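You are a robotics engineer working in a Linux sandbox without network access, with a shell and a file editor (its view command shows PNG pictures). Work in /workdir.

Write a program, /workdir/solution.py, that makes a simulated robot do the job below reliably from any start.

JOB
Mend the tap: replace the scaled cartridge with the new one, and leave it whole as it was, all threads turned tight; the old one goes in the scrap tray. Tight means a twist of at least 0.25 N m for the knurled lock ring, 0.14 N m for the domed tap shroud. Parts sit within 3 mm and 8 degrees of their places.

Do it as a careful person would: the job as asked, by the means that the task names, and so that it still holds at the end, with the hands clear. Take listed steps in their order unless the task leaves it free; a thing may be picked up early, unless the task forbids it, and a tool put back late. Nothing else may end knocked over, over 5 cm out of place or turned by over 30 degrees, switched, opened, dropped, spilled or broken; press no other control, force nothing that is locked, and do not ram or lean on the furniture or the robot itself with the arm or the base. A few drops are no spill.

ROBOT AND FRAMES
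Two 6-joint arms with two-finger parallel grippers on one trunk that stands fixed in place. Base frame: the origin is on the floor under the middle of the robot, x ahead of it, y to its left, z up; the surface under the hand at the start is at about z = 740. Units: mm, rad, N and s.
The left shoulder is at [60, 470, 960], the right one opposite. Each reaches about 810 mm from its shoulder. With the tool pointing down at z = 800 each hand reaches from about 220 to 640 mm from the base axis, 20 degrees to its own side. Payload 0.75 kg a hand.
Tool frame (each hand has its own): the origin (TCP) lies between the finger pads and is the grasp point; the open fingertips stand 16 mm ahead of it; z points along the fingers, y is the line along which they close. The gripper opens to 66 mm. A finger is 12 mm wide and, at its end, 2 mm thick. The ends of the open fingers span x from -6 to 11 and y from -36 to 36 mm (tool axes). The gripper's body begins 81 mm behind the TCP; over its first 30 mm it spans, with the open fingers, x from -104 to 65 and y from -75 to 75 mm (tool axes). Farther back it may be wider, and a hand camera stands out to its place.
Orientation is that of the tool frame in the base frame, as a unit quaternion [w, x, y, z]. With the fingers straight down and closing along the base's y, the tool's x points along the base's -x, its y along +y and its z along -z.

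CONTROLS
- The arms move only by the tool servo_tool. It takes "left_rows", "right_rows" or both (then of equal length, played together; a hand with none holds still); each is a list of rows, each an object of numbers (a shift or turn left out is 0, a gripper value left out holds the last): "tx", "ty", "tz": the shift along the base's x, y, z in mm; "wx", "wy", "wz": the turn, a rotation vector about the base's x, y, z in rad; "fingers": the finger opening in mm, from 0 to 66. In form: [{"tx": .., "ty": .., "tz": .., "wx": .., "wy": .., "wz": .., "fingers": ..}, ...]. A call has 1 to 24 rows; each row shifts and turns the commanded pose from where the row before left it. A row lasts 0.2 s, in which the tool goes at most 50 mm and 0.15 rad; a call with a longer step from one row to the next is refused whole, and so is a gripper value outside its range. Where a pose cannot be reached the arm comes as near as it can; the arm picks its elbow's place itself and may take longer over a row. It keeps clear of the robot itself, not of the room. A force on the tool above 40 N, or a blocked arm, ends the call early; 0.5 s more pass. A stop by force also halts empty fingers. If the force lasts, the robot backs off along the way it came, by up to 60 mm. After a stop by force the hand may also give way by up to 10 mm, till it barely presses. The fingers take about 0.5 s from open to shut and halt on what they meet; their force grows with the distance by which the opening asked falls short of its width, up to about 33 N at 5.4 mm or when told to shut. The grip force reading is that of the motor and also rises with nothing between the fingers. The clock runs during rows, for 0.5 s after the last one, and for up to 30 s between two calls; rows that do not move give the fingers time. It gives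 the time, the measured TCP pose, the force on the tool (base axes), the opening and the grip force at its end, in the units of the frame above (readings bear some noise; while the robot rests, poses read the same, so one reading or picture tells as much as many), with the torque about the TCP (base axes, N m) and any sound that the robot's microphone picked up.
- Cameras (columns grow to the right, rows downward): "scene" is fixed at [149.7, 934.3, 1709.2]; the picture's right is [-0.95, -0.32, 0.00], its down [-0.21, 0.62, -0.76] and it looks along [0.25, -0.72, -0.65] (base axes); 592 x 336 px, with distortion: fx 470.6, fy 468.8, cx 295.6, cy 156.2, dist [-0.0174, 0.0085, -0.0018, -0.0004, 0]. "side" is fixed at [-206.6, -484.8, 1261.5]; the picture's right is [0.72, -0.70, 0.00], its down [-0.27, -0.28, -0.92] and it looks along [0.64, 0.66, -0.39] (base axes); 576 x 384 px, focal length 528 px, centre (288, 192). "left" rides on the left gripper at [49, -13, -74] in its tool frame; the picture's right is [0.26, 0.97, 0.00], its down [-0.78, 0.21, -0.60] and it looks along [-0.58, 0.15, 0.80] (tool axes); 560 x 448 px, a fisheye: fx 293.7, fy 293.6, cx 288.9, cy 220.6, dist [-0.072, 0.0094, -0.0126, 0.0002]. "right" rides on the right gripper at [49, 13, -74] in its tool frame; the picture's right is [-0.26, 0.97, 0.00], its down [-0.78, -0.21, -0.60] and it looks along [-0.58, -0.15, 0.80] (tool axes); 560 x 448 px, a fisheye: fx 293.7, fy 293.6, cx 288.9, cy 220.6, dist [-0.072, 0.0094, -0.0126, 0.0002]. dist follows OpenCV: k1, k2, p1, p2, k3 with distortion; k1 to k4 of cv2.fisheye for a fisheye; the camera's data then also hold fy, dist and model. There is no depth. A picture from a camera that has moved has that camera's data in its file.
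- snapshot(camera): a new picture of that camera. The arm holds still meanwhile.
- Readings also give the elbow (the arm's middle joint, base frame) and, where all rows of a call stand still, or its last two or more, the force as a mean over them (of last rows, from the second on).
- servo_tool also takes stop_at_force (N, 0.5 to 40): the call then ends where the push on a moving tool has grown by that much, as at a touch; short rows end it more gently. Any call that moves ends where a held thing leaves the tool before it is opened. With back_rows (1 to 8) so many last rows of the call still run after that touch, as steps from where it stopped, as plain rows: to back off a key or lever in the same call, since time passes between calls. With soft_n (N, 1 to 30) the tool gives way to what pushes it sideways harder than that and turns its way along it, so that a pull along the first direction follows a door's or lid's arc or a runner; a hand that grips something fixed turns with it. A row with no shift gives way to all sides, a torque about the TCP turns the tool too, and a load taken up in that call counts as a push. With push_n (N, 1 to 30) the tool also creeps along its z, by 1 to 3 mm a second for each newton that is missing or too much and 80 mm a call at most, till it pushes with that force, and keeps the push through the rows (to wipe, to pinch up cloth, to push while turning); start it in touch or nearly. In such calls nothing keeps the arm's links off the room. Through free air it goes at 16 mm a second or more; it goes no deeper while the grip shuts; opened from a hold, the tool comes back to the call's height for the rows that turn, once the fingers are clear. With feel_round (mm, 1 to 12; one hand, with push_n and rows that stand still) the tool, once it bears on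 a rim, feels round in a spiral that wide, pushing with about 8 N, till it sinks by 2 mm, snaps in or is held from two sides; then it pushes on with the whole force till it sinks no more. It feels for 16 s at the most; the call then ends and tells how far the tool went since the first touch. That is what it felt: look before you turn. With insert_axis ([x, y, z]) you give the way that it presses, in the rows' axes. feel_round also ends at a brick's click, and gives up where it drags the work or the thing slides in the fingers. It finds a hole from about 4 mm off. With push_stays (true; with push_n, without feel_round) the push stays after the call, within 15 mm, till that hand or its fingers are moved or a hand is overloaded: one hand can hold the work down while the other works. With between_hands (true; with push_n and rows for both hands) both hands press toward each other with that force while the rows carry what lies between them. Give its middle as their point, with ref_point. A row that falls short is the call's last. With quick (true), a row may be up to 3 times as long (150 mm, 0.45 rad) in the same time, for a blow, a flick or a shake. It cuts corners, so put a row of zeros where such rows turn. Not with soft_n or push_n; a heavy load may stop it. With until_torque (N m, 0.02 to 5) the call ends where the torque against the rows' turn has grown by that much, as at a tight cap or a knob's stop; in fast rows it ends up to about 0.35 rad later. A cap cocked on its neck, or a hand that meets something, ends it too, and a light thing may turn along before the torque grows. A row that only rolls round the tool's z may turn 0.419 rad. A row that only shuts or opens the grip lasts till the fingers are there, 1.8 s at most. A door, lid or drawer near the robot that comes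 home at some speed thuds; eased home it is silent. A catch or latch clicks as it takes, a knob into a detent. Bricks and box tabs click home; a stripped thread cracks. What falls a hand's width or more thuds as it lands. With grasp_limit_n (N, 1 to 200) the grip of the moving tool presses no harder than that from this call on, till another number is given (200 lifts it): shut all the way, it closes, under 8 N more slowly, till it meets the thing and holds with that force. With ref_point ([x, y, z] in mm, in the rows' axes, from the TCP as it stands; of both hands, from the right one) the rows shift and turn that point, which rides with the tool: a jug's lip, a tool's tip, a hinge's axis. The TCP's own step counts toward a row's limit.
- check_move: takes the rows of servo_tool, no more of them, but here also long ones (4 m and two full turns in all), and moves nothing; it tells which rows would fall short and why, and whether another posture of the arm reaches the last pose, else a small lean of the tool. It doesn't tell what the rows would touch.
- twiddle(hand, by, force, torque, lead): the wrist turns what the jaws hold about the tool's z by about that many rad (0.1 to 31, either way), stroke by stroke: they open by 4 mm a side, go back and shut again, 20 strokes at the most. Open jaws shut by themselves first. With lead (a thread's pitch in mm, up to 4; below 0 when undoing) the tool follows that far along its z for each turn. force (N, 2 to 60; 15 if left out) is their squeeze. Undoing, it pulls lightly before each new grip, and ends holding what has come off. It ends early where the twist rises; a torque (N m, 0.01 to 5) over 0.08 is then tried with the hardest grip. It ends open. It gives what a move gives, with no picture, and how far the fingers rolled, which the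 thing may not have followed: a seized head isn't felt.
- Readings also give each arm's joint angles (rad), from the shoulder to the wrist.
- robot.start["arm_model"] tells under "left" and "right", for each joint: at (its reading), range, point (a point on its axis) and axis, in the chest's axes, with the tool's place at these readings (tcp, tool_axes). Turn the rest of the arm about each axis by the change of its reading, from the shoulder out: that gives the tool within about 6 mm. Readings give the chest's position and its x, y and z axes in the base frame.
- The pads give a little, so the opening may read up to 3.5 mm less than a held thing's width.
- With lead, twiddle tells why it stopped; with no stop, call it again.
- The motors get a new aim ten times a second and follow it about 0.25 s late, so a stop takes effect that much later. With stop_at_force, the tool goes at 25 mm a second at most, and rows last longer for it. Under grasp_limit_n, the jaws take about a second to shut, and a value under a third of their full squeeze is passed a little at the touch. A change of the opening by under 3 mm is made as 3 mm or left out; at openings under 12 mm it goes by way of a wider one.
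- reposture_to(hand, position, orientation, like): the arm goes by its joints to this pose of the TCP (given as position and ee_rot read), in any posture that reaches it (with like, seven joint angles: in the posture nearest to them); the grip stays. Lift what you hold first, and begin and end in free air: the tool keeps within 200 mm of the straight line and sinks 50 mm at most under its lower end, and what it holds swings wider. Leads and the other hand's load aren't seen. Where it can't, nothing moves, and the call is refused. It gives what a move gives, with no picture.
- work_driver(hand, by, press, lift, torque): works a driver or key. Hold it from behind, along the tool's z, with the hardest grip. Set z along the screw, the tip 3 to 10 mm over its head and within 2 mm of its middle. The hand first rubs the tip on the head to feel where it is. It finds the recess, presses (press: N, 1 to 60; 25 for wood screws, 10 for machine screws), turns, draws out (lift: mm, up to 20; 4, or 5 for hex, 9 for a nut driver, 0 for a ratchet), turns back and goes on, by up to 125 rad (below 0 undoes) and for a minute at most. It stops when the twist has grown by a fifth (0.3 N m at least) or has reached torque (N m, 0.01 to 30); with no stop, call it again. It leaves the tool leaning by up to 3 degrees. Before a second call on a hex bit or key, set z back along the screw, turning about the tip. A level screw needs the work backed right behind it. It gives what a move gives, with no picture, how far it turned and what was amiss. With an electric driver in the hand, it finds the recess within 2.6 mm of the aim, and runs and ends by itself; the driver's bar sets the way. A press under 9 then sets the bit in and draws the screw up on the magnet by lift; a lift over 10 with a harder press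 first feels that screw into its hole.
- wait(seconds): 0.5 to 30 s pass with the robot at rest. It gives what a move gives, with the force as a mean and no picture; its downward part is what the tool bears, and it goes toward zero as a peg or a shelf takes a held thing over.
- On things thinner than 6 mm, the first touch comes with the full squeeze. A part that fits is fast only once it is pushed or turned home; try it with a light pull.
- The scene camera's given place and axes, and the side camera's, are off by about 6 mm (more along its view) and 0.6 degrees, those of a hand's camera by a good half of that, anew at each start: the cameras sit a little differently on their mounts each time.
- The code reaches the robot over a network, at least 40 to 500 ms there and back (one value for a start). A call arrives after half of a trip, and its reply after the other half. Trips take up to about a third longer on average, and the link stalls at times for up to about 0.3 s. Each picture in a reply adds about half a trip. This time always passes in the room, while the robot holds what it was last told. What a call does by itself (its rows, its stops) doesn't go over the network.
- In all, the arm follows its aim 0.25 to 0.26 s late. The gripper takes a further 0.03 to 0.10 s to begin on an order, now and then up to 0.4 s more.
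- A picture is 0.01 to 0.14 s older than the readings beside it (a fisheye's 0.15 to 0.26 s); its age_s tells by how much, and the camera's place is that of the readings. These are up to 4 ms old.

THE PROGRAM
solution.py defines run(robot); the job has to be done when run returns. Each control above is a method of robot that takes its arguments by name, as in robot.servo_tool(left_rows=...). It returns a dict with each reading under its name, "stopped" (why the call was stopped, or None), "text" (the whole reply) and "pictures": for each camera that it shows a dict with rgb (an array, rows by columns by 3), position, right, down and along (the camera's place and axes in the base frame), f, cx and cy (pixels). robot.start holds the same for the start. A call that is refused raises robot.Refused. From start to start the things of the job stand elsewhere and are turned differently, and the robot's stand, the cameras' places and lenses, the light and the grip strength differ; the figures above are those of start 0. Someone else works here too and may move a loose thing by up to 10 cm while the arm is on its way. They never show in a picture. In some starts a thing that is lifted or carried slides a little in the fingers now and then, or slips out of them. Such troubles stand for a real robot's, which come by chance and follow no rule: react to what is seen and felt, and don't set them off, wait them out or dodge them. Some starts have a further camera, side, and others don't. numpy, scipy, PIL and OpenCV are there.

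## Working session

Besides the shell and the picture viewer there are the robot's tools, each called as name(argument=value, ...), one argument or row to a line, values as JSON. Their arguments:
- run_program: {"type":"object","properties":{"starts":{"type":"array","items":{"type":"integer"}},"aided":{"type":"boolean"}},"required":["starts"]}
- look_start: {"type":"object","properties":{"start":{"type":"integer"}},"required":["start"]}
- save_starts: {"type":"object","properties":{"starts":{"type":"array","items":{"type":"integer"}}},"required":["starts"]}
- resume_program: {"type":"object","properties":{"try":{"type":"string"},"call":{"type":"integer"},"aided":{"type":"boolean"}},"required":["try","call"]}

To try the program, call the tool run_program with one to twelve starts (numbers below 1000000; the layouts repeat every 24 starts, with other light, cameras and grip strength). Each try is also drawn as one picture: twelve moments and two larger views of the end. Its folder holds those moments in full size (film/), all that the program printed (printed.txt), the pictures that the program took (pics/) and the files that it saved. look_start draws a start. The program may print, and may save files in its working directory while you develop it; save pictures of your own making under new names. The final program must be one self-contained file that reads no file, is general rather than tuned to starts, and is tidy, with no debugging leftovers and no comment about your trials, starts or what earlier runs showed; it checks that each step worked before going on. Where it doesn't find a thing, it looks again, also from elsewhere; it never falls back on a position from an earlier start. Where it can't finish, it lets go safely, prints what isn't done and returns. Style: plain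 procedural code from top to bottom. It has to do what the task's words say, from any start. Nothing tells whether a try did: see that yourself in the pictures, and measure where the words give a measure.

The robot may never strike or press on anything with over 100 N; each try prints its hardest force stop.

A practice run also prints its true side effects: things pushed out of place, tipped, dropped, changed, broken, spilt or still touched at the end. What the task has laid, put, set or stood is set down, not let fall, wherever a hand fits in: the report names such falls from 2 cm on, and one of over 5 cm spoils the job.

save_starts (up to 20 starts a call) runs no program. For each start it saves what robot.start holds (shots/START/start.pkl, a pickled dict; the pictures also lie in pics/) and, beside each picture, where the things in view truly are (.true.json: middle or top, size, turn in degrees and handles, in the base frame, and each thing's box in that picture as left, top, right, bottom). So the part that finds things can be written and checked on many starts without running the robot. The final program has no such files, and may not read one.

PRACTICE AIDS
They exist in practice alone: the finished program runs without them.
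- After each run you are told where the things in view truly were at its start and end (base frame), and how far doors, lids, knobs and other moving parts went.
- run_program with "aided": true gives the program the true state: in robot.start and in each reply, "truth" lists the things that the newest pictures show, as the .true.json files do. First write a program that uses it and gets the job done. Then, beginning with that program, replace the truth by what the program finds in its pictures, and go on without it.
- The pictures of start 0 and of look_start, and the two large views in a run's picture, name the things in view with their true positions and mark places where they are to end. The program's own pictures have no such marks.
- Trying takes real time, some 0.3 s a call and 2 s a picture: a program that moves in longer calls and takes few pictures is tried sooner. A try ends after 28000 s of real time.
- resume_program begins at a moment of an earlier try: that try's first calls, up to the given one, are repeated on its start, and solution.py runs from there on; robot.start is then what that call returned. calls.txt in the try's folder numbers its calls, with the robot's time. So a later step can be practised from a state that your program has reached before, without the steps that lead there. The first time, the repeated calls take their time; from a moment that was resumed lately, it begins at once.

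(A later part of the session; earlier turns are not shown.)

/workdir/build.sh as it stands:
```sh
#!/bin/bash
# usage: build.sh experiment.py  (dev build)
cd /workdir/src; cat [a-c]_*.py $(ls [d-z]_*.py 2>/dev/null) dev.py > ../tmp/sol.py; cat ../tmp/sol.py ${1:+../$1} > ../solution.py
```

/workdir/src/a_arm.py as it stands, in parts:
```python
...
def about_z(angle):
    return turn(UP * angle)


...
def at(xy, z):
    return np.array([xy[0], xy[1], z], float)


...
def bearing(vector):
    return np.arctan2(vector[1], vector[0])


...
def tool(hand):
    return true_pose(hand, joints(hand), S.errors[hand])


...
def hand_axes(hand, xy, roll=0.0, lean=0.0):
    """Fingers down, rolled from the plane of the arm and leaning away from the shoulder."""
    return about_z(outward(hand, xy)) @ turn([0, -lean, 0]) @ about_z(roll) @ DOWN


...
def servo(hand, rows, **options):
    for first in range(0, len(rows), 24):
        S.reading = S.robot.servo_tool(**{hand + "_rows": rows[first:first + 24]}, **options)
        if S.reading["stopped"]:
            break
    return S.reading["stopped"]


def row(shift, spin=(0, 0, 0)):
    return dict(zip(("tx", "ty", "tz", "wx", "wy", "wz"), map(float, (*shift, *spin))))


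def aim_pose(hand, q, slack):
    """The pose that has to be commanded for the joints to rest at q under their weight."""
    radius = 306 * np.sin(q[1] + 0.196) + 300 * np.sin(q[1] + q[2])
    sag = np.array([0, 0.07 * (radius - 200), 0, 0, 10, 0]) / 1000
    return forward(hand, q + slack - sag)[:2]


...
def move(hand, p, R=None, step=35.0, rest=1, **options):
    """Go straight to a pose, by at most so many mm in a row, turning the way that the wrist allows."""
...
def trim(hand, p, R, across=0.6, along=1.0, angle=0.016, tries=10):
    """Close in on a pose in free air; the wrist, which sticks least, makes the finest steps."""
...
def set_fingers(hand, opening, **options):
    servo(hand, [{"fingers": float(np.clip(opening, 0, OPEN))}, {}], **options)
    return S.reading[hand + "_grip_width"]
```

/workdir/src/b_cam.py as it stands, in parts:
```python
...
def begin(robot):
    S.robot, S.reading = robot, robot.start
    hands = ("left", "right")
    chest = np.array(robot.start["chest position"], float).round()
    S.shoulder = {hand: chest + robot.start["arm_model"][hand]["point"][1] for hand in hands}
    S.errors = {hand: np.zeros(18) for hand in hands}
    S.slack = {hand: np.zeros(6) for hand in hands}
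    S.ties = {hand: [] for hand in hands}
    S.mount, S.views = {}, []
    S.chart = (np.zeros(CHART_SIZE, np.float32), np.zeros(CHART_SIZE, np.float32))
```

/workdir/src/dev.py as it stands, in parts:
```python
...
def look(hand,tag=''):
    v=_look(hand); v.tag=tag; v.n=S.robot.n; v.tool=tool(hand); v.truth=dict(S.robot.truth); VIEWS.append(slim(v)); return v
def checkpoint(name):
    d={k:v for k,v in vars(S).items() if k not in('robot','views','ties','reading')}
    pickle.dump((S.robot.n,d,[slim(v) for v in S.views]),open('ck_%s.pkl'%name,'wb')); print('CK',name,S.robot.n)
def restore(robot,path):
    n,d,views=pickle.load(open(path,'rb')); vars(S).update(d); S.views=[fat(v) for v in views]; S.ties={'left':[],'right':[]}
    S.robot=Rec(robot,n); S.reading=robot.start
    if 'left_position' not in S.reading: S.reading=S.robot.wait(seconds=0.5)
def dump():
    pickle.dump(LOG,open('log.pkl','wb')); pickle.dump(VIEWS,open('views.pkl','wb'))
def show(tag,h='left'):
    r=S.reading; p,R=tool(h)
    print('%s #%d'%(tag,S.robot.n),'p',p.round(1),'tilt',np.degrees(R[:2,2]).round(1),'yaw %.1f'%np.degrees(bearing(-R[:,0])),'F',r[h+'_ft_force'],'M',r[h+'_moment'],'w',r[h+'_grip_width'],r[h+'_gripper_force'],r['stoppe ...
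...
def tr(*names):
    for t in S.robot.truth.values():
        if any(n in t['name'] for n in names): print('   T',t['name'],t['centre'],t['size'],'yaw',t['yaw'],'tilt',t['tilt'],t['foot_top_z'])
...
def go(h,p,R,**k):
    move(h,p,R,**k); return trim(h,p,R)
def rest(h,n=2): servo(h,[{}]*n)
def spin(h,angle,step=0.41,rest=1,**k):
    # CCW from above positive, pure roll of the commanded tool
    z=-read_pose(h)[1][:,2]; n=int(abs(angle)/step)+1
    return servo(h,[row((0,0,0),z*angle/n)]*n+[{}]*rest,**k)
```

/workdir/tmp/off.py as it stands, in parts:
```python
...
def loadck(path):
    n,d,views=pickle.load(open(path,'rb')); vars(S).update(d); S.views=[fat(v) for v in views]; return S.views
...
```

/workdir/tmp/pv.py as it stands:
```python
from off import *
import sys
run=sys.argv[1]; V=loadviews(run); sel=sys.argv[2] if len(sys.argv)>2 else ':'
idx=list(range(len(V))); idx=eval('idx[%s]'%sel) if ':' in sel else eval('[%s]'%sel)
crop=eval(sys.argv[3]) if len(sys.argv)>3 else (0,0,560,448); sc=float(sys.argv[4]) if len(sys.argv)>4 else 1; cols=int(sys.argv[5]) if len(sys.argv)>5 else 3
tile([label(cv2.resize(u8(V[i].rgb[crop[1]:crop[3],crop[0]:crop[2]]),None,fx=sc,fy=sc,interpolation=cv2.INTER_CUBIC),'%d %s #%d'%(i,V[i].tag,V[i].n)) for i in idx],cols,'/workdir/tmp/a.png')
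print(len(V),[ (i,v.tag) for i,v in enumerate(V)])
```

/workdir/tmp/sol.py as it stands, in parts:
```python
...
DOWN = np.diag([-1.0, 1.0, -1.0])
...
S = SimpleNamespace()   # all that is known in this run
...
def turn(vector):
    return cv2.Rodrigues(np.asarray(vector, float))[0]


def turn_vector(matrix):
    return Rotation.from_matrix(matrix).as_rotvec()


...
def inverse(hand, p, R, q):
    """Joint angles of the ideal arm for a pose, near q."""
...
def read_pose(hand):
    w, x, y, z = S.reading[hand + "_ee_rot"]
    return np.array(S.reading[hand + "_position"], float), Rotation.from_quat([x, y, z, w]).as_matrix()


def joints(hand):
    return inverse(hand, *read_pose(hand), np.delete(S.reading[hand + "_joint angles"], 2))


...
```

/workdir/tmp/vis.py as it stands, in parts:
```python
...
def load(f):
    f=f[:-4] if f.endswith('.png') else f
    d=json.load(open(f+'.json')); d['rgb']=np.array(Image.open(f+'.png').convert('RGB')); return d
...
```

```bash
cd /workdir/tmp && cat > t2.py <<'EOF'
from off import *
loadck('/workdir/runs/007_start2/ck_cal.pkl')
L=[]
for r,a,b in (('007_start2',0,23),('008_start2',23,54),('009_start2',54,92),('010_start2',92,120)):
    L+=[l for l in pickle.load(open('/workdir/runs/%s/log.pkl'%r,'rb')) if a<l[0]<=b]
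st=pickle.load(open('/workdir/shots/2/start.pkl','rb'))
S.reading=st; h='left'; p,R=read_pose(h); print(p, turn_vector(R@DOWN.T)*1000)
Rc=DOWN.copy(); pc=p.copy(); qc=joints(h)
for n,name,k,r in L:
    if name!='servo_tool' or 'left_rows' not in k: continue
    for w in k['left_rows']:
        pc=pc+[w.get('tx',0),w.get('ty',0),w.get('tz',0)]; Rc=turn([w.get('wx',0),w.get('wy',0),w.get('wz',0)])@Rc
    S.reading=r; q=joints(h); qc=inverse(h,pc,Rc,q)
    p,R=read_pose(h)
    print(n,len(k['left_rows']),'dq',((qc-q)*1000).round(0),'dp',(pc-p).round(1),'dR',(turn_vector(Rc@R.T)*1000).round(0),'F',r['left_ft_force'],r['left_moment'])
EOF
python3 t2.py | cut -c1-200
```

```text
[ 312.5  167.2 1098.5] [16. 12. -4.]
2 8 dq [-10. -21.  17.   3. -22.  -9.] dp [0.8 3.  2.9] dR [-17. -20.   1.] F [7.8, -5.6, 2.8] [0.1, 0.04, 0.08]
4 7 dq [  3.  -7.  10.   2. -23.  -0.] dp [ 0.2 -2.9  0.1] dR [-15. -13.  -4.] F [-7.9, 7.8, -5.5] [-0.04, -0.11, 0.12]
6 7 dq [  4.  -6.   1.  -0. -21.  -3.] dp [ 1.1 -4.1  3.2] dR [-20. -18.  -7.] F [-10.3, 11.6, -5.9] [-0.08, 0.05, 0.14]
8 12 dq [ -2. -33.  22.   1. -27.   2.] dp [0.1 0.7 9.3] dR [-25. -28.   3.] F [10.7, -10.4, 2.3] [-0.01, 0.08, 0.1]
10 6 dq [ -3.  -7.   4.  -0. -24.  10.] dp [ 4.3 -1.1  2.6] dR [-17. -22.  12.] F [-10.8, 8.7, -2.6] [0.08, -0.05, -0.11]
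12 13 dq [ -3. -28.   7.  -2. -21.  15.] dp [ 3.1  0.1 12.8] dR [-26. -34.  17.] F [8.8, -6.0, -0.2] [0.13, 0.05, -0.09]
14 14 dq [ -5.  -8.   8.   2. -27.  13.] dp [ 4.3 -0.5  1.6] dR [-18. -20.  17.] F [-13.2, 9.9, -3.8] [-0.05, -0.09, -0.14]
16 10 dq [ -4. -13.  13.   1. -29.  -6.] dp [2.3 0.6 1.4] dR [-12. -26.  -2.] F [8.3, -4.0, -0.2] [0.04, 0.11, 0.12]
18 11 dq [ -1.  17.   1.  -5. -23.   3.] dp [ 2.5  0.3 -6.1] dR [ 2. -5.  1.] F [0.8, -2.1, 4.3] [0.1, 0.08, 0.08]
20 15 dq [ -0.  12.  -9.  -2. -30.   8.] dp [ 7.9 -1.3 -0.9] dR [ -6. -26.   6.] F [-6.5, -0.2, 1.9] [0.03, 0.1, 0.08]
22 14 dq [  8.   3.  -6.   1. -19.  18.] dp [ 3.5 -5.4  0.4] dR [-11. -20.  10.] F [-7.4, 3.9, -2.7] [0.03, -0.16, -0.15]
23 8 dq [  2.  -1.  -6.  -2. -19.  13.] dp [ 3.1 -3.7  1.9] dR [-14. -21.  10.] F [-10.3, 9.0, -3.3] [-0.03, -0.02, -0.11]
24 4 dq [  4.   7.  -7.  -2. -12.  -1.] dp [ 1.9 -3.6 -1.6] dR [ -6. -11.  -5.] F [0.8, -2.5, 2.6] [0.11, 0.04, 0.07]
25 2 dq [  2.  -0. -15.  -2. -16.   1.] dp [ 4.6 -4.3  4.5] dR [-18. -25.  -1.] F [-10.9, 8.7, -2.0] [0.03, -0.08, 0.09]
26 2 dq [  1.  -4.   0.  -0. -17.  11.] dp [ 2.4 -2.3  1.9] dR [-13. -16.  10.] F [0.4, 0.4, 0.4] [-0.15, -0.01, -0.1]
27 2 dq [ 1. -4. -9.  0. -8. 11.] dp [ 2.6 -2.7  4.7] dR [-14. -16.  10.] F [-2.0, 1.8, 0.0] [-0.01, -0.08, -0.1]
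28 2 dq [ -1.  -5. -19.   3.  -9.  -1.] dp [ 4.3 -3.9  8.5] dR [-24. -23.   0.] F [-5.9, 5.5, -3.0] [-0.03, -0.08, 0.03]
30 6 dq [  5.   4.  -2.  -2. -13.  10.] dp [ 0.7 -3.6 -1.5] dR [ -6. -10.   5.] F [1.7, -0.5, 3.7] [0.0, 0.13, -0.11]
31 2 dq [  3.   0. -14.   0. -14.   1.] dp [ 3.8 -5.   4. ] dR [-18. -21.  -2.] F [-11.8, 9.3, -2.0] [-0.01, -0.13, 0.08]
32 2 dq [  2.  -2.   1.  -5. -13.  11.] dp [ 1.8 -1.7  0.8] dR [ -5. -14.   8.] F [-0.1, 2.2, 1.1] [-0.08, -0.04, -0.09]
33 2 dq [  1.  -5.   5.  -5. -17.   7.] dp [ 2.1 -1.2  0.9] dR [ -7. -16.   4.] F [2.1, -1.7, 2.0] [0.04, 0.09, -0.11]
35 2 dq [  1.  -3.   2.  -5. -15.   7.] dp [ 2.2 -1.6  1. ] dR [ -7. -16.   4.] F [7.6, -5.8, 7.3] [-0.09, 0.32, 0.0]
36 2 dq [  1.  -3.   2.  -5. -15.   7.] dp [ 2.3 -1.6  1. ] dR [ -7. -16.   4.] F [7.5, -6.3, 6.3] [-0.08, 0.31, -0.01]
38 4 dq [  1.  -6. -12.  -5.   2.   6.] dp [ 2.4 -1.6  6.9] dR [ -7. -16.   4.] F [4.3, -3.2, -2.1] [-0.38, -0.11, -0.02]
39 4 dq [  1. -12. -11.  -3.   0.   5.] dp [ 2.6 -1.9  9.7] dR [-13. -20.   4.] F [-5.1, 3.1, -5.4] [-0.2, -0.16, 0.01]
41 4 dq [ -0. -14. -24.  -1.  14.   4.] dp [ 2.8 -2.  14.7] dR [-15. -20.   4.] F [-1.8, 1.4, -9.7] [-0.23, -0.2, -0.06]
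42 4 dq [ -0. -16. -23.  -1.  12.   4.] dp [ 2.8 -2.  15.4] dR [-17. -22.   4.] F [-1.2, 1.6, -9.3] [-0.26, -0.23, -0.05]
44 4 dq [  0. -19.  -5.  -1. -17.   5.] dp [ 3.8 -3.  11.3] dR [-25. -31.   4.] F [-7.2, 4.5, -4.4] [-0.01, -0.14, 0.07]
45 4 dq [ -0. -22.   0.  -0. -21.   3.] dp [ 3.6 -2.8 11.6] dR [-27. -33.   2.] F [-6.7, 4.9, -3.8] [-0.02, -0.17, 0.08]
47 4 dq [  0. -23.  -3.  -2. -19.   3.] dp [ 3.7 -3.  12.6] dR [-27. -35.   2.] F [-5.0, 3.3, -5.6] [-0.04, -0.16, 0.1]
48 4 dq [  0. -23.   0.  -0. -21.   3.] dp [ 3.3 -2.7 11.8] dR [-27. -33.   2.] F [-5.4, 4.8, -5.5] [-0.03, -0.15, 0.09]
50 2 dq [ -0. -44.  18.   1. -33.   3.] dp [ 1.8 -1.4 18.2] dR [-38. -45.   3.] F [4.0, -3.5, -5.3] [0.1, -0.04, 0.09]
51 2 dq [ -0. -41.  18.   2. -31.   5.] dp [ 1.5 -1.4 16.6] dR [-36. -41.   5.] F [5.6, -5.9, -2.1] [0.17, -0.01, 0.14]
55 11 dq [  1. -11.   5.  -3. -27.   1.] dp [ 3.9 -0.   2.6] dR [  1. -33.  -2.] F [9.8, -1.0, -1.4] [0.01, 0.07, 0.08]
56 8 dq [  4.   9.  -7.   1. -14.   6.] dp [ 4.1 -2.2 -2.1] dR [ -2. -12.   2.] F [-1.0, 1.5, 2.3] [0.02, 0.06, -0.06]
57 2 dq [ -6. -11. -16.  -1. -19.   3.] dp [12.5  1.2  7.6] dR [ -4. -46.   8.] F [2.5, -1.7, -5.9] [0.06, 0.08, 0.06]
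58 2 dq [ -7.  13.  -5.   3. -17.   5.] dp [ 3.3  1.9 -4.1] dR [-3. -9. 14.] F [0.9, 0.1, 2.7] [-0.03, 0.11, -0.05]
59 2 dq [ -3.   8.  -5.  -4. -16.   8.] dp [ 4.   1.1 -2.1] dR [  1. -14.   7.] F [3.9, -0.7, 0.9] [0.0, 0.13, -0.06]
60 2 dq [ -1.   6. -10.  -1. -19.   1.] dp [ 6.8  0.1 -0.5] dR [ -1. -22.   1.] F [-2.4, -1.1, -0.7] [0.04, -0.15, 0.07]
61 2 dq [ -1.   4. -10.  -4. -21.   1.] dp [8.  0.4 0.6] dR [  0. -28.  -1.] F [-0.7, -1.5, -0.7] [0.03, 0.07, 0.03]
62 2 dq [ -1.   3. -12.  -4. -23.   4.] dp [9.1 0.1 1.3] dR [ -1. -32.   2.] F [-4.9, -1.1, -2.1] [-0.03, -0.13, 0.16]
64 7 dq [  6.  15. -18.  -6. -17.  17.] dp [ 8.  -2.2 -2.4] dR [  2. -20.   6.] F [-6.9, 1.0, 1.6] [0.03, 0.12, 0.01]
65 2 dq [  6.  15. -17.  -6. -17.  17.] dp [ 7.8 -2.2 -2.4] dR [  2. -20.   6.] F [-6.4, 1.2, 2.8] [-0.02, 0.1, 0.0]
67 2 dq [  5.  14. -15.  -6. -17.  16.] dp [ 6.9 -2.  -2.5] dR [  2. -18.   6.] F [-7.4, 0.4, 3.2] [-0.02, -0.11, -0.01]
68 4 dq [  5.  13. -14.  -6. -18.  16.] dp [ 6.6 -1.9 -2.6] dR [  2. -18.   6.] F [-6.7, 1.0, 2.7] [0.03, -0.1, -0.03]
70 4 dq [  6. -14. -11.  -0. -11.  13.] dp [ 8.1 -3.1  8.2] dR [ -3. -36.   6.] F [-0.8, 0.9, -4.2] [-0.08, -0.06, -0.07]
71 2 dq [  6. -13. -12.  -0.  -9.  12.] dp [ 7.9 -3.   7.9] dR [ -3. -34.   6.] F [0.9, 0.7, -5.6] [-0.02, -0.09, -0.04]
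73 6 dq [  5. -19.   9.  -2. -32.   8.] dp [ 3.7 -2.   4.8] dR [ -2. -43.   2.] F [-0.6, 1.0, -4.3] [-0.09, -0.11, -0.12]
74 11 dq [  5.  -3.  -5.  -4. -20.  15.] dp [ 2.5 -4.8  2.9] dR [-15. -24.   9.] F [-11.0, 10.0, -2.4] [-0.02, -0.09, -0.11]
75 2 dq [  5.  -3.  -5.  -4. -20.  15.] dp [ 2.5 -4.8  2.9] dR [-15. -24.   9.] F [-10.3, 8.3, -1.9] [0.01, -0.04, -0.11]
77 4 dq [ -1.   1.   5.  -4. -17.  16.] dp [ 2.6 -0.2 -1.8] dR [ -5. -12.  16.] F [0.8, -1.3, 3.5] [0.05, 0.1, -0.11]
78 2 dq [ -1.  -5. -13.   1. -11.   1.] dp [ 4.8 -3.4  6.8] dR [-20. -22.   2.] F [-6.8, 4.2, -2.2] [0.08, -0.03, 0.1]
79 2 dq [ -1. -10.  -2.  -0. -24.   3.] dp [ 4.7 -3.4  5.7] dR [-23. -27.   3.] F [-9.8, 7.3, -1.6] [-0.02, -0.13, 0.09]
80 2 dq [  9.  -9.   5.  -6. -16.  16.] dp [-0.3 -4.4  3.8] dR [ -9. -20.   5.] F [6.7, -3.2, 2.1] [0.0, 0.15, -0.11]
81 2 dq [  7. -11.   0.   2. -10.  13.] dp [-0.6 -4.8  6. ] dR [-15. -15.   7.] F [5.1, -4.4, -0.1] [-0.04, -0.08, -0.11]
82 2 dq [  5. -13. -14.  -2. -13.  11.] dp [ 3.7 -6.2 11.1] dR [-24. -32.   5.] F [-4.0, 3.9, -2.5] [-0.04, -0.1, -0.02]
83 2 dq [  6. -13. -14.  -3. -14.  11.] dp [ 3.9 -6.4 11.1] dR [-24. -34.   5.] F [-3.9, 3.6, -2.5] [-0.08, 0.05, -0.12]
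85 5 dq [  8.   7.  -4. -10. -14.  15.] dp [ 1.2 -4.  -2.6] dR [ -0. -15.   5.] F [0.9, -0.1, 3.5] [0.02, 0.09, -0.07]
86 2 dq [  6.   4.  -1.  -8. -14.  14.] dp [ 1.1 -3.1 -1.7] dR [ -2. -14.   5.] F [1.6, 0.1, 2.5] [0.02, 0.15, -0.09]
87 2 dq [ 5. -1. -7. -5. -9.  5.] dp [ 1.8 -3.9  2.7] dR [ -8. -17.  -2.] F [4.1, -3.9, 1.7] [-0.02, 0.12, 0.08]
88 2 dq [  4.  -4. -20.  -0.  -9.   3.] dp [ 4.5 -6.6  7.7] dR [-21. -26.  -1.] F [-2.4, 2.7, -0.6] [0.01, 0.14, 0.08]
89 2 dq [  4.  -6. -20.   1. -11.   4.] dp [ 4.7 -7.2  9.1] dR [-25. -28.  -1.] F [-6.0, 5.1, -2.4] [-0.01, -0.11, -0.1]
90 2 dq [  3.  -6. -18.  -2. -12.   4.] dp [ 5.1 -6.1  8.3] dR [-22. -29.  -0.] F [-7.6, 6.4, -1.4] [-0.05, -0.13, 0.02]
91 2 dq [  3.  -6.  -2.  -1. -13.   6.] dp [ 1.9 -3.5  4. ] dR [-13. -17.   2.] F [2.0, -1.9, 0.2] [-0.11, -0.03, -0.1]
93 24 dq [  6.   1. -11.   1. -17.  -4.] dp [ 2.5 -6.8  2.6] dR [-18. -20. -11.] F [-5.7, 3.2, 0.0] [0.12, 0.01, 0.05]
94 2 dq [  4.   2. -12.   3.  -9.  -6.] dp [ 2.  -5.1  2.3] dR [-14. -12. -10.] F [1.8, -1.2, 2.2] [0.09, 0.06, 0.09]
95 2 dq [ -5.  -6.  -4.   1. -12.   0.] dp [ 4.5 -0.8  4.3] dR [-15. -16.   5.] F [2.3, -2.2, -0.1] [-0.08, -0.09, 0.13]
96 2 dq [ -3.  -5. -10.  -4.  -5.  10.] dp [ 4.5 -1.   5.3] dR [-10. -18.  12.] F [4.6, -3.2, 0.7] [-0.14, -0.03, -0.12]
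97 2 dq [ -2.  -9.  -5.  -4. -14.   8.] dp [ 4.7 -1.8  6.2] dR [-15. -24.   8.] F [2.5, -1.7, 0.4] [-0.01, 0.14, -0.11]
98 2 dq [ -3.  -9.  -5.  -2. -12.   5.] dp [ 4.7 -1.5  6.2] dR [-15. -21.   6.] F [-2.4, 0.4, 0.1] [-0.16, 0.0, 0.01]
99 4 dq [-1. -7. -5. -7. -8. 13.] dp [ 4.1 -0.8  5.4] dR [ -9. -21.  13.] F [-7.0, 5.6, -0.1] [-0.23, 0.12, -0.17]
101 4 dq [  3.  -6.  -4. -17.  -7.  17.] dp [ 3.3 -0.8  4.5] dR [  1. -25.  10.] F [-8.8, 6.8, 0.4] [-0.81, 0.16, -0.14]
103 4 dq [  3.   0. -12. -12.  -1.  15.] dp [ 3.  -1.7  3.4] dR [  1. -19.   9.] F [-11.5, 9.9, -3.1] [-0.91, -0.56, -0.19]
105 4 dq [  0.   1. -14.  -5.  -3.  15.] dp [ 3.8 -1.9  3.7] dR [ -7. -18.  13.] F [-9.9, 9.1, -1.9] [-0.26, 0.21, -0.2]
107 3 dq [ -0. -16. -24.  -5.  15.   9.] dp [ 3.9 -1.8 15.5] dR [-12. -23.  10.] F [-7.2, 6.1, -12.6] [-0.38, -0.39, -0.17]
109 3 dq [  0.  -6.  -3.  -6. -14.  13.] dp [ 3.6 -1.9  3.7] dR [-11. -22.  10.] F [10.1, -9.2, 5.3] [0.04, 0.53, -0.08]
110 2 dq [ -1.  -8.   1.   0. -16.   7.] dp [ 2.9 -2.   3.4] dR [-15. -18.   6.] F [2.8, -2.8, 1.1] [-0.01, 0.16, -0.11]
111 24 dq [  6.  -6.  -1.  -3. -22.   1.] dp [ 2.3 -5.5  3.1] dR [-17. -24.  -8.] F [-9.3, 7.4, -0.2] [-0.12, -0.01, 0.11]
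112 12 dq [  4. -26.  -2.   2. -13.  -1.] dp [ 2.4 -5.6 13.8] dR [-29. -29.  -6.] F [13.9, -11.6, -2.5] [0.11, 0.01, 0.08]
113 2 dq [ -6. -23.  -6.  10. -10.  -9.] dp [ 4.6 -2.5 13.5] dR [-32. -22.  -1.] F [11.4, -11.5, -0.9] [0.11, -0.01, 0.14]
114 2 dq [ -5.   5. -17.   5. -17.  -2.] dp [ 6.9 -3.7  2.6] dR [-23. -20.   3.] F [-10.8, 8.3, 0.9] [0.09, 0.03, 0.12]
115 2 dq [ -4.   1.  -9.   4. -10.   5.] dp [ 4.3 -1.9  2.3] dR [-15. -12.   9.] F [3.6, -4.5, 2.3] [0.13, 0.03, 0.09]
116 2 dq [ -3.  -1. -16.   3. -15.   7.] dp [ 6.3 -4.1  5.5] dR [-23. -23.  10.] F [-8.6, 8.1, -1.9] [-0.11, -0.02, -0.12]
117 2 dq [ -2.  -3.  -2.   2. -15.  10.] dp [ 3.4 -2.   2.2] dR [-15. -15.  12.] F [0.8, -0.6, 2.2] [-0.03, -0.1, -0.14]
118 2 dq [ -1.  -5.  -4.  -0. -14.  13.] dp [ 3.5 -2.3  3.5] dR [-14. -17.  13.] F [4.5, -5.7, 0.6] [0.08, 0.04, -0.1]
119 2 dq [ -1.  -2.  -8.   1. -10.  13.] dp [ 3.5 -2.8  3.6] dR [-14. -15.  13.] F [-1.1, -0.3, 0.0] [-0.04, -0.11, -0.17]
120 4 dq [ 0. -2. -8. -3. -8. 11.] dp [ 3.4 -2.2  3.3] dR [-10. -16.   9.] F [-9.3, 8.1, -0.4] [-0.45, -0.53, -0.2]
```

```bash
cd /workdir && python3 - <<'EOF'
s=open('src/dev.py').read()
s=s[:s.index('def spin(')]
s+='''def spin(h,angle,step=0.41,rest=1,rise=0,**k):
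    z=-S.command[h][:,2]; n=int(abs(angle)/step)+1
    return servo(h,[row((0,0,rise/n),z*angle/n)]*n+[{}]*rest,**k)
def cmdgap(h):
    return (turn_vector(S.command[h]@aim_pose(h,joints(h),S.slack[h])[1].T)*1000).round(0)
'''
s=s.replace("    if 'left_position' not in S.reading: S.reading=S.robot.wait(seconds=0.5)\n","    if 'left_position' not in S.reading: S.reading=S.robot.wait(seconds=0.5)\n    if not hasattr(S,'command'): S.command={h:aim_pose(h,joints(h),S.slack[h])[1] for h in ('left','right')}\n")
open('src/dev.py','w').write(s)
s=open('src/a_arm.py').read()
s=s.replace('''        if S.reading["stopped"]:
            break
    return S.reading["stopped"]''','''        if S.reading["stopped"]:
            break
    for step in rows:
        S.command[hand] = turn([step.get(key, 0) for key in ("wx", "wy", "wz")]) @ S.command[hand]
    return S.reading["stopped"]''')
open('src/a_arm.py','w').write(s)
s=open('src/b_cam.py').read()
s=s.replace('''    S.ties = {hand''','''    S.command = {hand: DOWN for hand in hands}
    S.ties = {hand''')
open('src/b_cam.py','w').write(s)
EOF
cat > tmp/e5.py <<'EOF'
def run(robot):
    restore(robot,'/workdir/runs/009_start2/ck_shroud0.pkl'); h='left'; A=S.axis
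    R=hand_axes(h,A,-2.4)
    go(h,at(A,872),R); show('at'); print(cmdgap(h))
    for k in range(4):
        set_fingers(h,0); show('grip'); z0=tool(h)[0][2]
        servo(h,[row((0,0,11)),{},{}]); show('pull')
        for j in range(1 if k<3 else 8):
            spin(h,4.8 if k<3 else 0.6); show('spin')
            if tool(h)[0][2]>z0+3: break
        if tool(h)[0][2]>z0+3: break
        servo(h,[row((0,0,-10)),{},{}]); show('back')
        set_fingers(h,66); show('open')
        spin(h,-4.8); show('ret'); trim(h,at(A,873+k),R); show('trim'); print(cmdgap(h))
    look(h,'free'); tr('shroud')
    R=tool(h)[1]; R=about_z(bearing(-R[:,0]))@DOWN
    move(h,at(A,900),R,step=8); show('up'); look(h,'up'); tr('shroud','ring')
    move(h,at(A,960),R,step=15); show('up'); look(h,'up'); tr('shroud','ring')
    P=(360,400); R=hand_axes(h,P,0.5)
    move(h,at(P,960),R); go(h,at(P,785),R); move(h,at(P,770),R,step=4); show('down'); set_fingers(h,66); rest(h); look(h,'put'); tr('shroud')
    move(h,at(P,850),R); move(h,at(P,960),R)
    for z,roll in ((950,0.7),(925,0.7),(925,-0.9),(925,2.3),(925,-2.4),(885,0.7),(885,-0.9)):
        R=hand_axes(h,A,roll); go(h,at(A,z),R); look(h,'stack')
    tr('ring','washer','cart')
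    checkpoint('red0')
    dump()
EOF
./build.sh tmp/e5.py
```

```text
(no output)
```

resume_program(
  try="009_start2",
  call=92,
  aided=true,
)

```text
start 2: the program ran to its end; ended at 249 s after 96 calls; force stops 0; side effects: none; picture: runs/011_start2/film.png
truly, at the start (base frame, mm): new cartridge middle [477.0, -20.0, 779.0], turned 154.0 degrees; domed tap shroud middle [470.0, 135.0, 864.0], turned -90.0 degrees; tap lever middle [434.0, 135.0, 902.0], turned -90.0 degrees; scrap tray top [475.0, -140.0, 744.0], turned -90.0 degrees; scrap tray middle [475.0, -140.0, 751.0], turned -90.0 degrees; tap leaflet middle [710.0, 14.0, 873.0], turned -104.0 degrees
truly, at the end (base frame, mm): new cartridge middle [477.0, -20.0, 779.0], turned 154.0 degrees; hot limit ring middle [470.0, 135.0, 876.0], turned -90.0 degrees; knurled lock ring middle [470.0, 135.0, 858.0], turned -90.0 degrees; domed tap shroud middle [354.0, 403.0, 764.0], turned -163.0 degrees; tap lever middle [407.0, 445.0, 752.0], turned -91.0 degrees; scaled cartridge middle [469.0, 135.0, 865.0], turned -90.0 degrees; scrap tray top [475.0, -140.0, 744.0], turned -90.0 degrees; tap leaflet middle [710.0, 14.0, 873.0], turned -104.0 degrees; scrap tray middle [475.0, -140.0, 751.0], turned -90.0 degrees
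76.5] tilt [ 0.1 -0.2] yaw -177.2 F [-8.2, 6.2, -10.6] M [0.07, -0.17, -0.12] w 51.5 31.4  
spin #127 p [470.  130.3 876.7] tilt [0.3 0. ] yaw -143.1 F [-10.1, 7.9, -13.2] M [0.02, -0.23, -0.19] w 51.5 31.1  
spin #128 p [470.5 129.8 876.9] tilt [ 0.2 -0.1] yaw -108.8 F [-7.9, 5.7, -12.1] M [-0.04, -0.12, -0.22] w 51.5 30.6  
spin #129 p [470.9 129.7 877.2] tilt [ 0.1 -0.1] yaw -74.3 F [-1.5, 0.8, -17.4] M [-0.01, 0.02, -0.16] w 51.5 30.8  
spin #130 p [471.4 130.1 877.3] tilt [ 0.3 -0.1] yaw -39.8 F [2.3, -1.6, -15.5] M [0.08, -0.02, -0.2] w 51.5 30.6  
spin #131 p [472.  130.5 877.3] tilt [0.3 0. ] yaw -5.5 F [0.3, 0.0, -14.7] M [0.05, -0.24, -0.14] w 51.5 31.0  
spin #132 p [471.8 131.2 877.6] tilt [0.3 0.2] yaw 29.1 F [4.9, -3.8, -11.6] M [0.18, -0.04, -0.15] w 51.5 31.4  
spin #133 p [471.5 131.6 877.7] tilt [0.  0.3] yaw 63.3 F [3.8, -3.4, -12.1] M [0.27, 0.03, -0.22] w 51.5 31.0  
spin #134 p [471.2 131.5 882.7] tilt [-0.   0.1] yaw 97.7 F [0.2, -0.3, -4.4] M [-0.03, -0.12, -0.14] w 51.5 31.7  
   T domed tap shroud [470.0, 135.0, 872.0] [52.0, 52.0, 47.0] yaw -80.0 tilt 0 [848.0, 896.0]
up #136 p [471.4 131.4 905.4] tilt [ 0.4 -0.3] yaw 97.8 F [1.2, 0.8, -6.7] M [-0.07, -0.01, -0.12] w 51.5 31.2  
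   T hot limit ring [470.0, 135.0, 876.0] [33.0, 33.0, 9.0] yaw -90.0 tilt 0 [872.0, 881.0]
   T domed tap shroud [470.0, 135.0, 895.0] [52.0, 52.0, 47.0] yaw -80.0 tilt 1 [871.0, 919.0]
   T knurled lock ring [470.0, 135.0, 858.0] [46.0, 46.0, 27.0] yaw -90.0 tilt 0 [844.0, 872.0]
up #138 p [470.7 128.2 967.6] tilt [ 0.6 -0.6] yaw 97.5 F [-11.5, 9.6, -5.0] M [-0.03, -0.06, 0.1] w 51.5 30.7  
   T hot limit ring [470.0, 135.0, 876.0] [33.0, 33.0, 9.0] yaw -90.0 tilt 0 [872.0, 881.0]
   T domed tap shroud [470.0, 131.0, 957.0] [52.0, 52.0, 47.0] yaw -80.0 tilt 1 [932.0, 981.0]
   T knurled lock ring [470.0, 135.0, 858.0] [46.0, 46.0, 27.0] yaw -90.0 tilt 0 [844.0, 872.0]
down #145 p [358.2 399.7 774.7] tilt [-0.3 -0.4] yaw 15.5 F [-6.0, 2.1, 25.8] M [0.11, 0.42, 0.03] w 51.5 30.6  
   T domed tap shroud [354.0, 403.0, 764.0] [52.0, 52.0, 47.0] yaw -163.0 tilt 0 [740.0, 787.0]
   T new cartridge [477.0, -20.0, 779.0] [35.0, 38.0, 78.0] yaw 154.0 tilt 0 [740.0, 818.0]
   T hot limit ring [470.0, 135.0, 876.0] [33.0, 33.0, 9.0] yaw -90.0 tilt 0 [872.0, 881.0]
   T scaled cartridge [469.0, 135.0, 865.0] [35.0, 38.0, 78.0] yaw -90.0 tilt 0 [826.0, 904.0]
   T knurled lock ring [470.0, 135.0, 858.0] [46.0, 46.0, 27.0] yaw -90.0 tilt 0 [844.0, 872.0]
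CK red0 188
```

```bash
cd /workdir && head -28 runs/011_start2/printed.txt | cut -c1-200; cd tmp; python3 pv.py 011_start2 4,5,6,7,9,10 "(130,0,430,300)" 2 3
```

```text
at #96 p [471.2 130.2 871.9] tilt [0.  0.1] yaw -177.2 F [0.5, -0.8, -0.5] M [0.11, -0.04, 0.0] w 66.1 0.1  
[-0.  4. -3.]
grip #97 p [471.2 130.6 871.8] tilt [-0.1  0.1] yaw -177.1 F [4.1, -4.1, 1.8] M [0.24, 0.3, -0.18] w 51.5 32.7  
pull #98 p [470.9 130.6 872. ] tilt [-0.1  0.1] yaw -177.1 F [-3.4, 2.3, -11.7] M [-0.35, -0.31, -0.24] w 51.5 32.7  
spin #99 p [471.3 131.  873.4] tilt [-0.9  0.1] yaw 98.1 F [2.8, -3.2, -7.2] M [-0.18, -0.15, -0.19] w 51.5 33.1  
back #100 p [471.5 131.  873.3] tilt [-0.8  0. ] yaw 98.2 F [6.6, -6.0, 5.5] M [0.12, 0.49, -0.16] w 51.5 32.8  
open #101 p [472.9 131.1 872.6] tilt [-0.2 -0.2] yaw 98.1 F [-0.6, 0.4, 0.1] M [0.02, -0.1, -0.15] w 65.5 0.1  
ret #102 p [473.6 131.4 872.9] tilt [ 0.1 -0.1] yaw -176.4 F [1.2, -1.2, 0.2] M [-0.03, -0.14, 0.11] w 65.5 0.1  
trim #104 p [470.7 130.4 872.2] tilt [0.  0.5] yaw -177.6 F [5.5, -3.5, 0.1] M [-0.13, -0.05, -0.13] w 65.5 0.1  
[ 8.  8. -7.]
grip #105 p [470.6 130.8 872.3] tilt [0.1 0.8] yaw -177.4 F [-2.5, 3.4, 0.1] M [-0.37, -0.2, -0.12] w 51.5 32.9  
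pull #106 p [470.2 130.8 872.6] tilt [-0.2  0.9] yaw -177.5 F [-6.6, 5.9, -13.0] M [-0.29, -0.36, -0.07] w 51.5 33.1  
spin #107 p [471.2 131.1 874.2] tilt [-0.5  0.8] yaw 97.2 F [11.8, -8.4, -7.4] M [0.01, 0.39, -0.19] w 51.5 32.7  
back #108 p [471.3 131.2 873.9] tilt [-0.1  0.6] yaw 97.4 F [12.1, -9.3, 3.0] M [0.0, 0.64, -0.14] w 51.5 32.7  
open #109 p [470.1 130.3 873.7] tilt [-0.1  0.5] yaw 97.4 F [8.3, -5.5, 0.7] M [0.03, 0.09, -0.11] w 66.1 0.1  
ret #110 p [468.8 131.3 872.1] tilt [-0.2  1. ] yaw -176.9 F [1.6, -1.0, -2.0] M [-0.11, -0.07, 0.14] w 66.1 0.2  
trim #113 p [470.7 130.9 874.2] tilt [-0.7 -0. ] yaw -177.5 F [-4.1, 3.1, -3.0] M [-0.09, -0.06, -0.09] w 66.1 0.0  
[-0.  4.  2.]
grip #114 p [470.6 130.8 874.3] tilt [-0.7 -0. ] yaw -177.5 F [0.5, -1.7, 0.4] M [0.16, -0.01, -0.08] w 52.1 32.4  
pull #115 p [469.7 130.8 876. ] tilt [-1.   0.2] yaw -177.5 F [-9.4, 7.8, -11.0] M [0.05, -0.22, -0.06] w 51.5 31.6  
spin #116 p [471.4 132.  877.2] tilt [-1.2  0.3] yaw 97.7 F [2.0, -1.8, -7.7] M [-0.15, -0.34, -0.19] w 51.5 30.5  
back #117 p [471.5 132.  877.2] tilt [-1.2  0.1] yaw 97.9 F [8.8, -6.1, 4.4] M [0.23, 0.6, -0.1] w 51.5 31.1  
open #118 p [474.2 129.8 876.3] tilt [-0.3 -0.6] yaw 97.9 F [9.3, -6.8, -0.9] M [0.05, 0.11, -0.01] w 66.1 0.0  
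ret #119 p [474.6 130.9 875.2] tilt [-0.2 -0.3] yaw -176.5 F [10.3, -8.5, -0.7] M [0.02, 0.14, 0.13] w 66.1 0.0  
trim #124 p [470.6 131.  874.7] tilt [ 0.5 -0.3] yaw -177.2 F [-0.5, 0.9, -3.9] M [0.0, 0.06, -0.09] w 66.1 0.0  
[-2. -3. -1.]
grip #125 p [470.6 130.9 874.8] tilt [ 0.5 -0.3] yaw -177.2 F [-2.1, 2.3, 0.8] M [0.0, -0.06, -0.11] w 52.1 32.9  
pull #126 p [469.9 130.8 876.5] tilt [ 0.1 -0.2] yaw -177.2 F [-8.2, 6.2, -10.6] M [0.07, -0.17, -0.12] w 51.5 31.4  
11 [(0, 'free'), (1, 'up'), (2, 'up'), (3, 'put'), (4, 'stack'), (5, 'stack'), (6, 'stack'), (7, 'stack'), (8, 'stack'), (9, 'stack'), (10, 'stack')]
```

View /workdir/tmp/a.png

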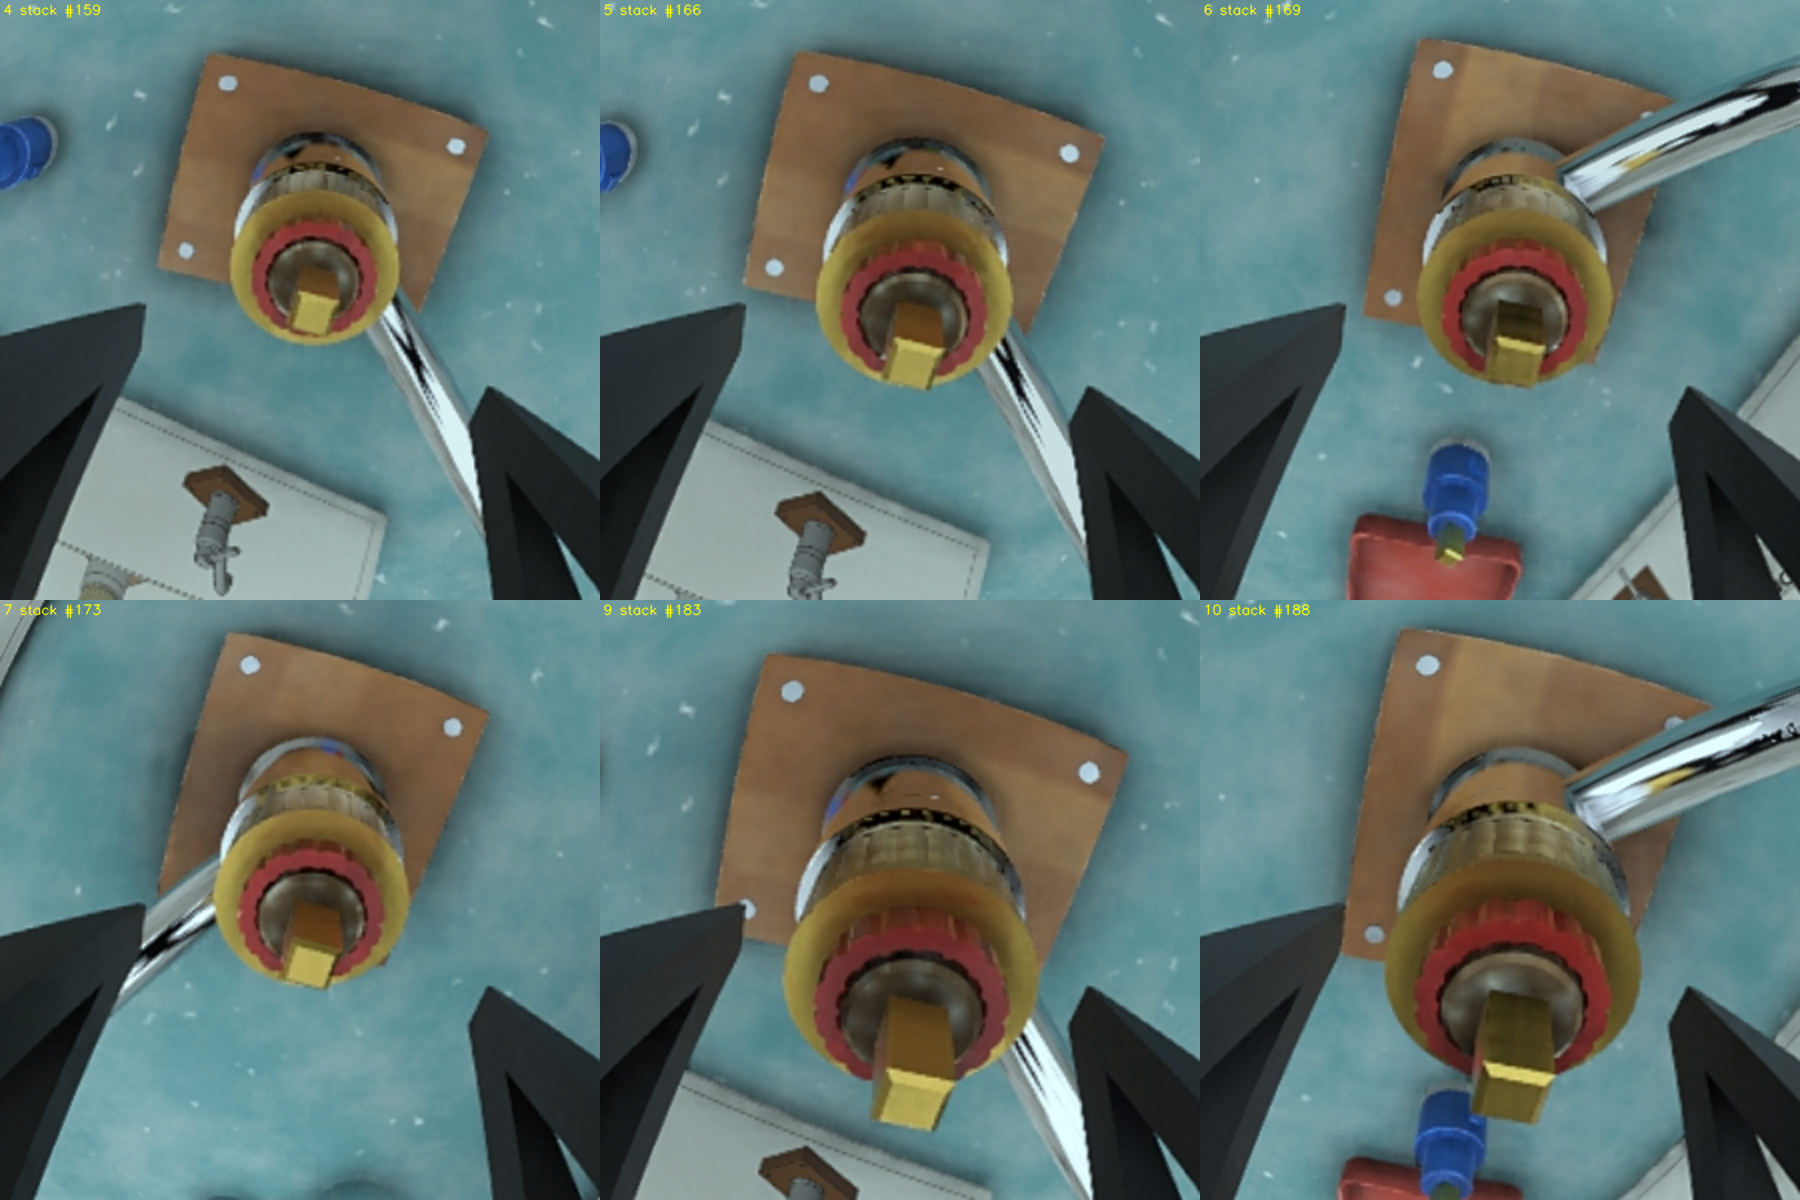

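```bash
cd /workdir
cat > tmp/e6.py <<'EOF'
def run(robot):
    restore(robot,'/workdir/runs/011_start2/ck_red0.pkl'); h='left'; A=S.axis
    R=about_z(S.yaw)@DOWN
    go(h,at(A,890),R); show('at'); look(h,'at')
    set_fingers(h,0,grasp_limit_n=15); show('grip'); rest(h); look(h,'grip'); tr('limit')
    for z in (895,900,910,925,950):
        move(h,at(A,z),R,step=5,rest=2); show('up'); look(h,'up'); tr('limit')
    P=(440,350)
    move(h,at(P,950),R); go(h,at(P,768),R); look(h,'over'); tr('limit'); move(h,at(P,758),R,step=3); show('down'); set_fingers(h,50); rest(h); look(h,'put'); tr('limit')
    move(h,at(P,800),R,rest=2); look(h,'put'); move(h,at(P,950),R); set_fingers(h,66,grasp_limit_n=200)
    R=hand_axes(h,A,-2.4)
    move(h,at(A,950),R); go(h,at(A,900),R); look(h,'lock'); go(h,at(A,868),R,step=10); look(h,'lock')
    checkpoint('lock0')
    for k in range(8):
        set_fingers(h,0); show('grip'); z0=tool(h)[0][2]
        servo(h,[row((0,0,9)),{},{}]); show('pull')
        for j in range(1 if k else 4):
            spin(h,4.8 if k else (0.05,0.05,0.1,4.6)[j]); show('spin')
            if tool(h)[0][2]>z0+3: break
        look(h,'spun'); tr('lock')
        if tool(h)[0][2]>z0+3: break
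        servo(h,[row((0,0,-8)),{},{}]); show('back')
        set_fingers(h,66); show('open')
        spin(h,-4.8); trim(h,at(A,869+k),R); show('trim')
    checkpoint('lock1')
    dump()
EOF
./build.sh tmp/e6.py
```

```text
(no output)
```

resume_program(
  try="011_start2",
  call=188,
  aided=true,
)

```text
start 2: the program ran to its end; ended at 388 s after 113 calls; force stops 0; side effects: tap lock is still touched; picture: runs/012_start2/film.png
truly, at the start (base frame, mm): new cartridge middle [477.0, -20.0, 779.0], turned 154.0 degrees; domed tap shroud middle [470.0, 135.0, 864.0], turned -90.0 degrees; tap lever middle [434.0, 135.0, 902.0], turned -90.0 degrees; scrap tray top [475.0, -140.0, 744.0], turned -90.0 degrees; scrap tray middle [475.0, -140.0, 751.0], turned -90.0 degrees; tap leaflet middle [710.0, 14.0, 873.0], turned -104.0 degrees
truly, at the end (base frame, mm): new cartridge middle [477.0, -20.0, 779.0], turned 154.0 degrees; hot limit ring middle [438.0, 354.0, 744.0], turned -90.0 degrees; knurled lock ring middle [470.0, 135.0, 867.0], turned -169.0 degrees; domed tap shroud middle [354.0, 403.0, 764.0], turned -162.0 degrees; tap lever middle [406.0, 445.0, 752.0], turned -92.0 degrees; scaled cartridge middle [468.0, 135.0, 865.0], turned -90.0 degrees; scrap tray top [475.0, -140.0, 744.0], turned -90.0 degrees; tap leaflet middle [710.0, 14.0, 873.0], turned -104.0 degrees; scrap tray middle [475.0, -140.0, 751.0], turned -90.0 degrees
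.7] M [-0.1, -0.44, -0.11] w 45.6 32.8  
   T knurled lock ring [470.0, 135.0, 860.0] [46.0, 46.0, 27.0] yaw 100.0 tilt 0 [847.0, 874.0]
back #260 p [471.2 131.6 869.5] tilt [ 0.1 -0.6] yaw 98.1 F [12.8, -9.1, 2.8] M [0.16, 0.48, -0.15] w 45.6 33.0  
open #261 p [469.9 131.9 868. ] tilt [-0.1 -0.7] yaw 98.1 F [8.2, -5.6, -0.1] M [0.13, 0.07, 0.01] w 65.8 0.0  
trim #268 p [471.3 130.3 870.1] tilt [ 0.  -0.1] yaw -177.0 F [5.2, -4.7, 1.1] M [0.11, 0.02, 0.04] w 65.8 0.0  
grip #269 p [471.5 130.8 870. ] tilt [ 0. -0.] yaw -177.2 F [-1.7, 1.8, -0.2] M [0.15, -0.12, 0.04] w 46.2 32.5  
pull #270 p [471.3 130.8 870.2] tilt [-0.1  0.1] yaw -177.2 F [-6.0, 5.5, -10.6] M [-0.16, -0.31, 0.03] w 46.2 32.6  
spin #271 p [471.4 131.8 871.3] tilt [-1.   0.2] yaw 97.2 F [7.9, -6.6, -3.8] M [-0.1, -0.47, -0.18] w 45.9 31.0  
   T knurled lock ring [470.0, 135.0, 862.0] [46.0, 46.0, 27.0] yaw 9.0 tilt 0 [848.0, 875.0]
back #273 p [471.4 131.9 871.3] tilt [-0.8 -0.1] yaw 97.4 F [9.6, -6.4, 5.3] M [0.25, 0.39, -0.18] w 45.6 31.4  
open #274 p [472.  131.4 870.2] tilt [-0.5 -0.3] yaw 97.7 F [7.5, -5.5, 1.5] M [0.02, 0.13, -0.1] w 65.8 0.0  
trim #285 p [471.2 130.2 871.5] tilt [0.  0.1] yaw -177.0 F [9.5, -7.2, -0.7] M [-0.08, 0.06, -0.08] w 65.8 0.2  
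grip #286 p [471.3 130.9 871.4] tilt [0.1 0.2] yaw -177.0 F [1.3, -1.1, -0.3] M [-0.08, -0.1, -0.02] w 46.2 32.6  
pull #287 p [469.9 130.9 871.6] tilt [-0.1  0.4] yaw -177.1 F [-0.1, 0.4, -10.5] M [-0.06, -0.28, 0.0] w 45.9 31.8  
spin #288 p [471.1 131.9 874.1] tilt [-0.6  0.1] yaw 97.7 F [8.9, -8.4, -3.2] M [-0.06, -0.08, -0.15] w 45.9 31.4  
   T knurled lock ring [470.0, 135.0, 864.0] [46.0, 46.0, 27.0] yaw -80.0 tilt 0 [850.0, 878.0]
back #290 p [471.6 131.4 873.1] tilt [-0.2 -0.1] yaw 97.7 F [10.3, -8.3, 1.0] M [0.15, 0.14, -0.12] w 45.9 31.8  
open #291 p [471.7 131.5 873.1] tilt [-0.2 -0.1] yaw 98.1 F [4.4, -3.3, -1.5] M [-0.11, -0.04, -0.12] w 65.8 0.0  
trim #297 p [470.6 130.7 871.6] tilt [-0.2 -0.5] yaw -177.1 F [8.3, -7.0, -0.8] M [0.02, 0.12, -0.1] w 65.8 0.1  
grip #298 p [470.9 131.1 871.6] tilt [-0.1 -0.3] yaw -177.1 F [6.0, -4.2, -0.4] M [0.03, 0.08, -0.01] w 46.5 33.0  
pull #299 p [470.  131.2 872.7] tilt [-0.3 -0.2] yaw -177.2 F [3.7, -2.7, -5.9] M [-0.27, -0.15, -0.04] w 46.5 33.0  
spin #300 p [471.  130.9 875.9] tilt [-0.3 -0.4] yaw 97.7 F [9.6, -6.7, -3.1] M [0.04, 0.04, -0.15] w 45.9 31.2  
   T knurled lock ring [470.0, 135.0, 867.0] [46.0, 46.0, 27.0] yaw -169.0 tilt 1 [853.0, 881.0]
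CK lock1 301
```

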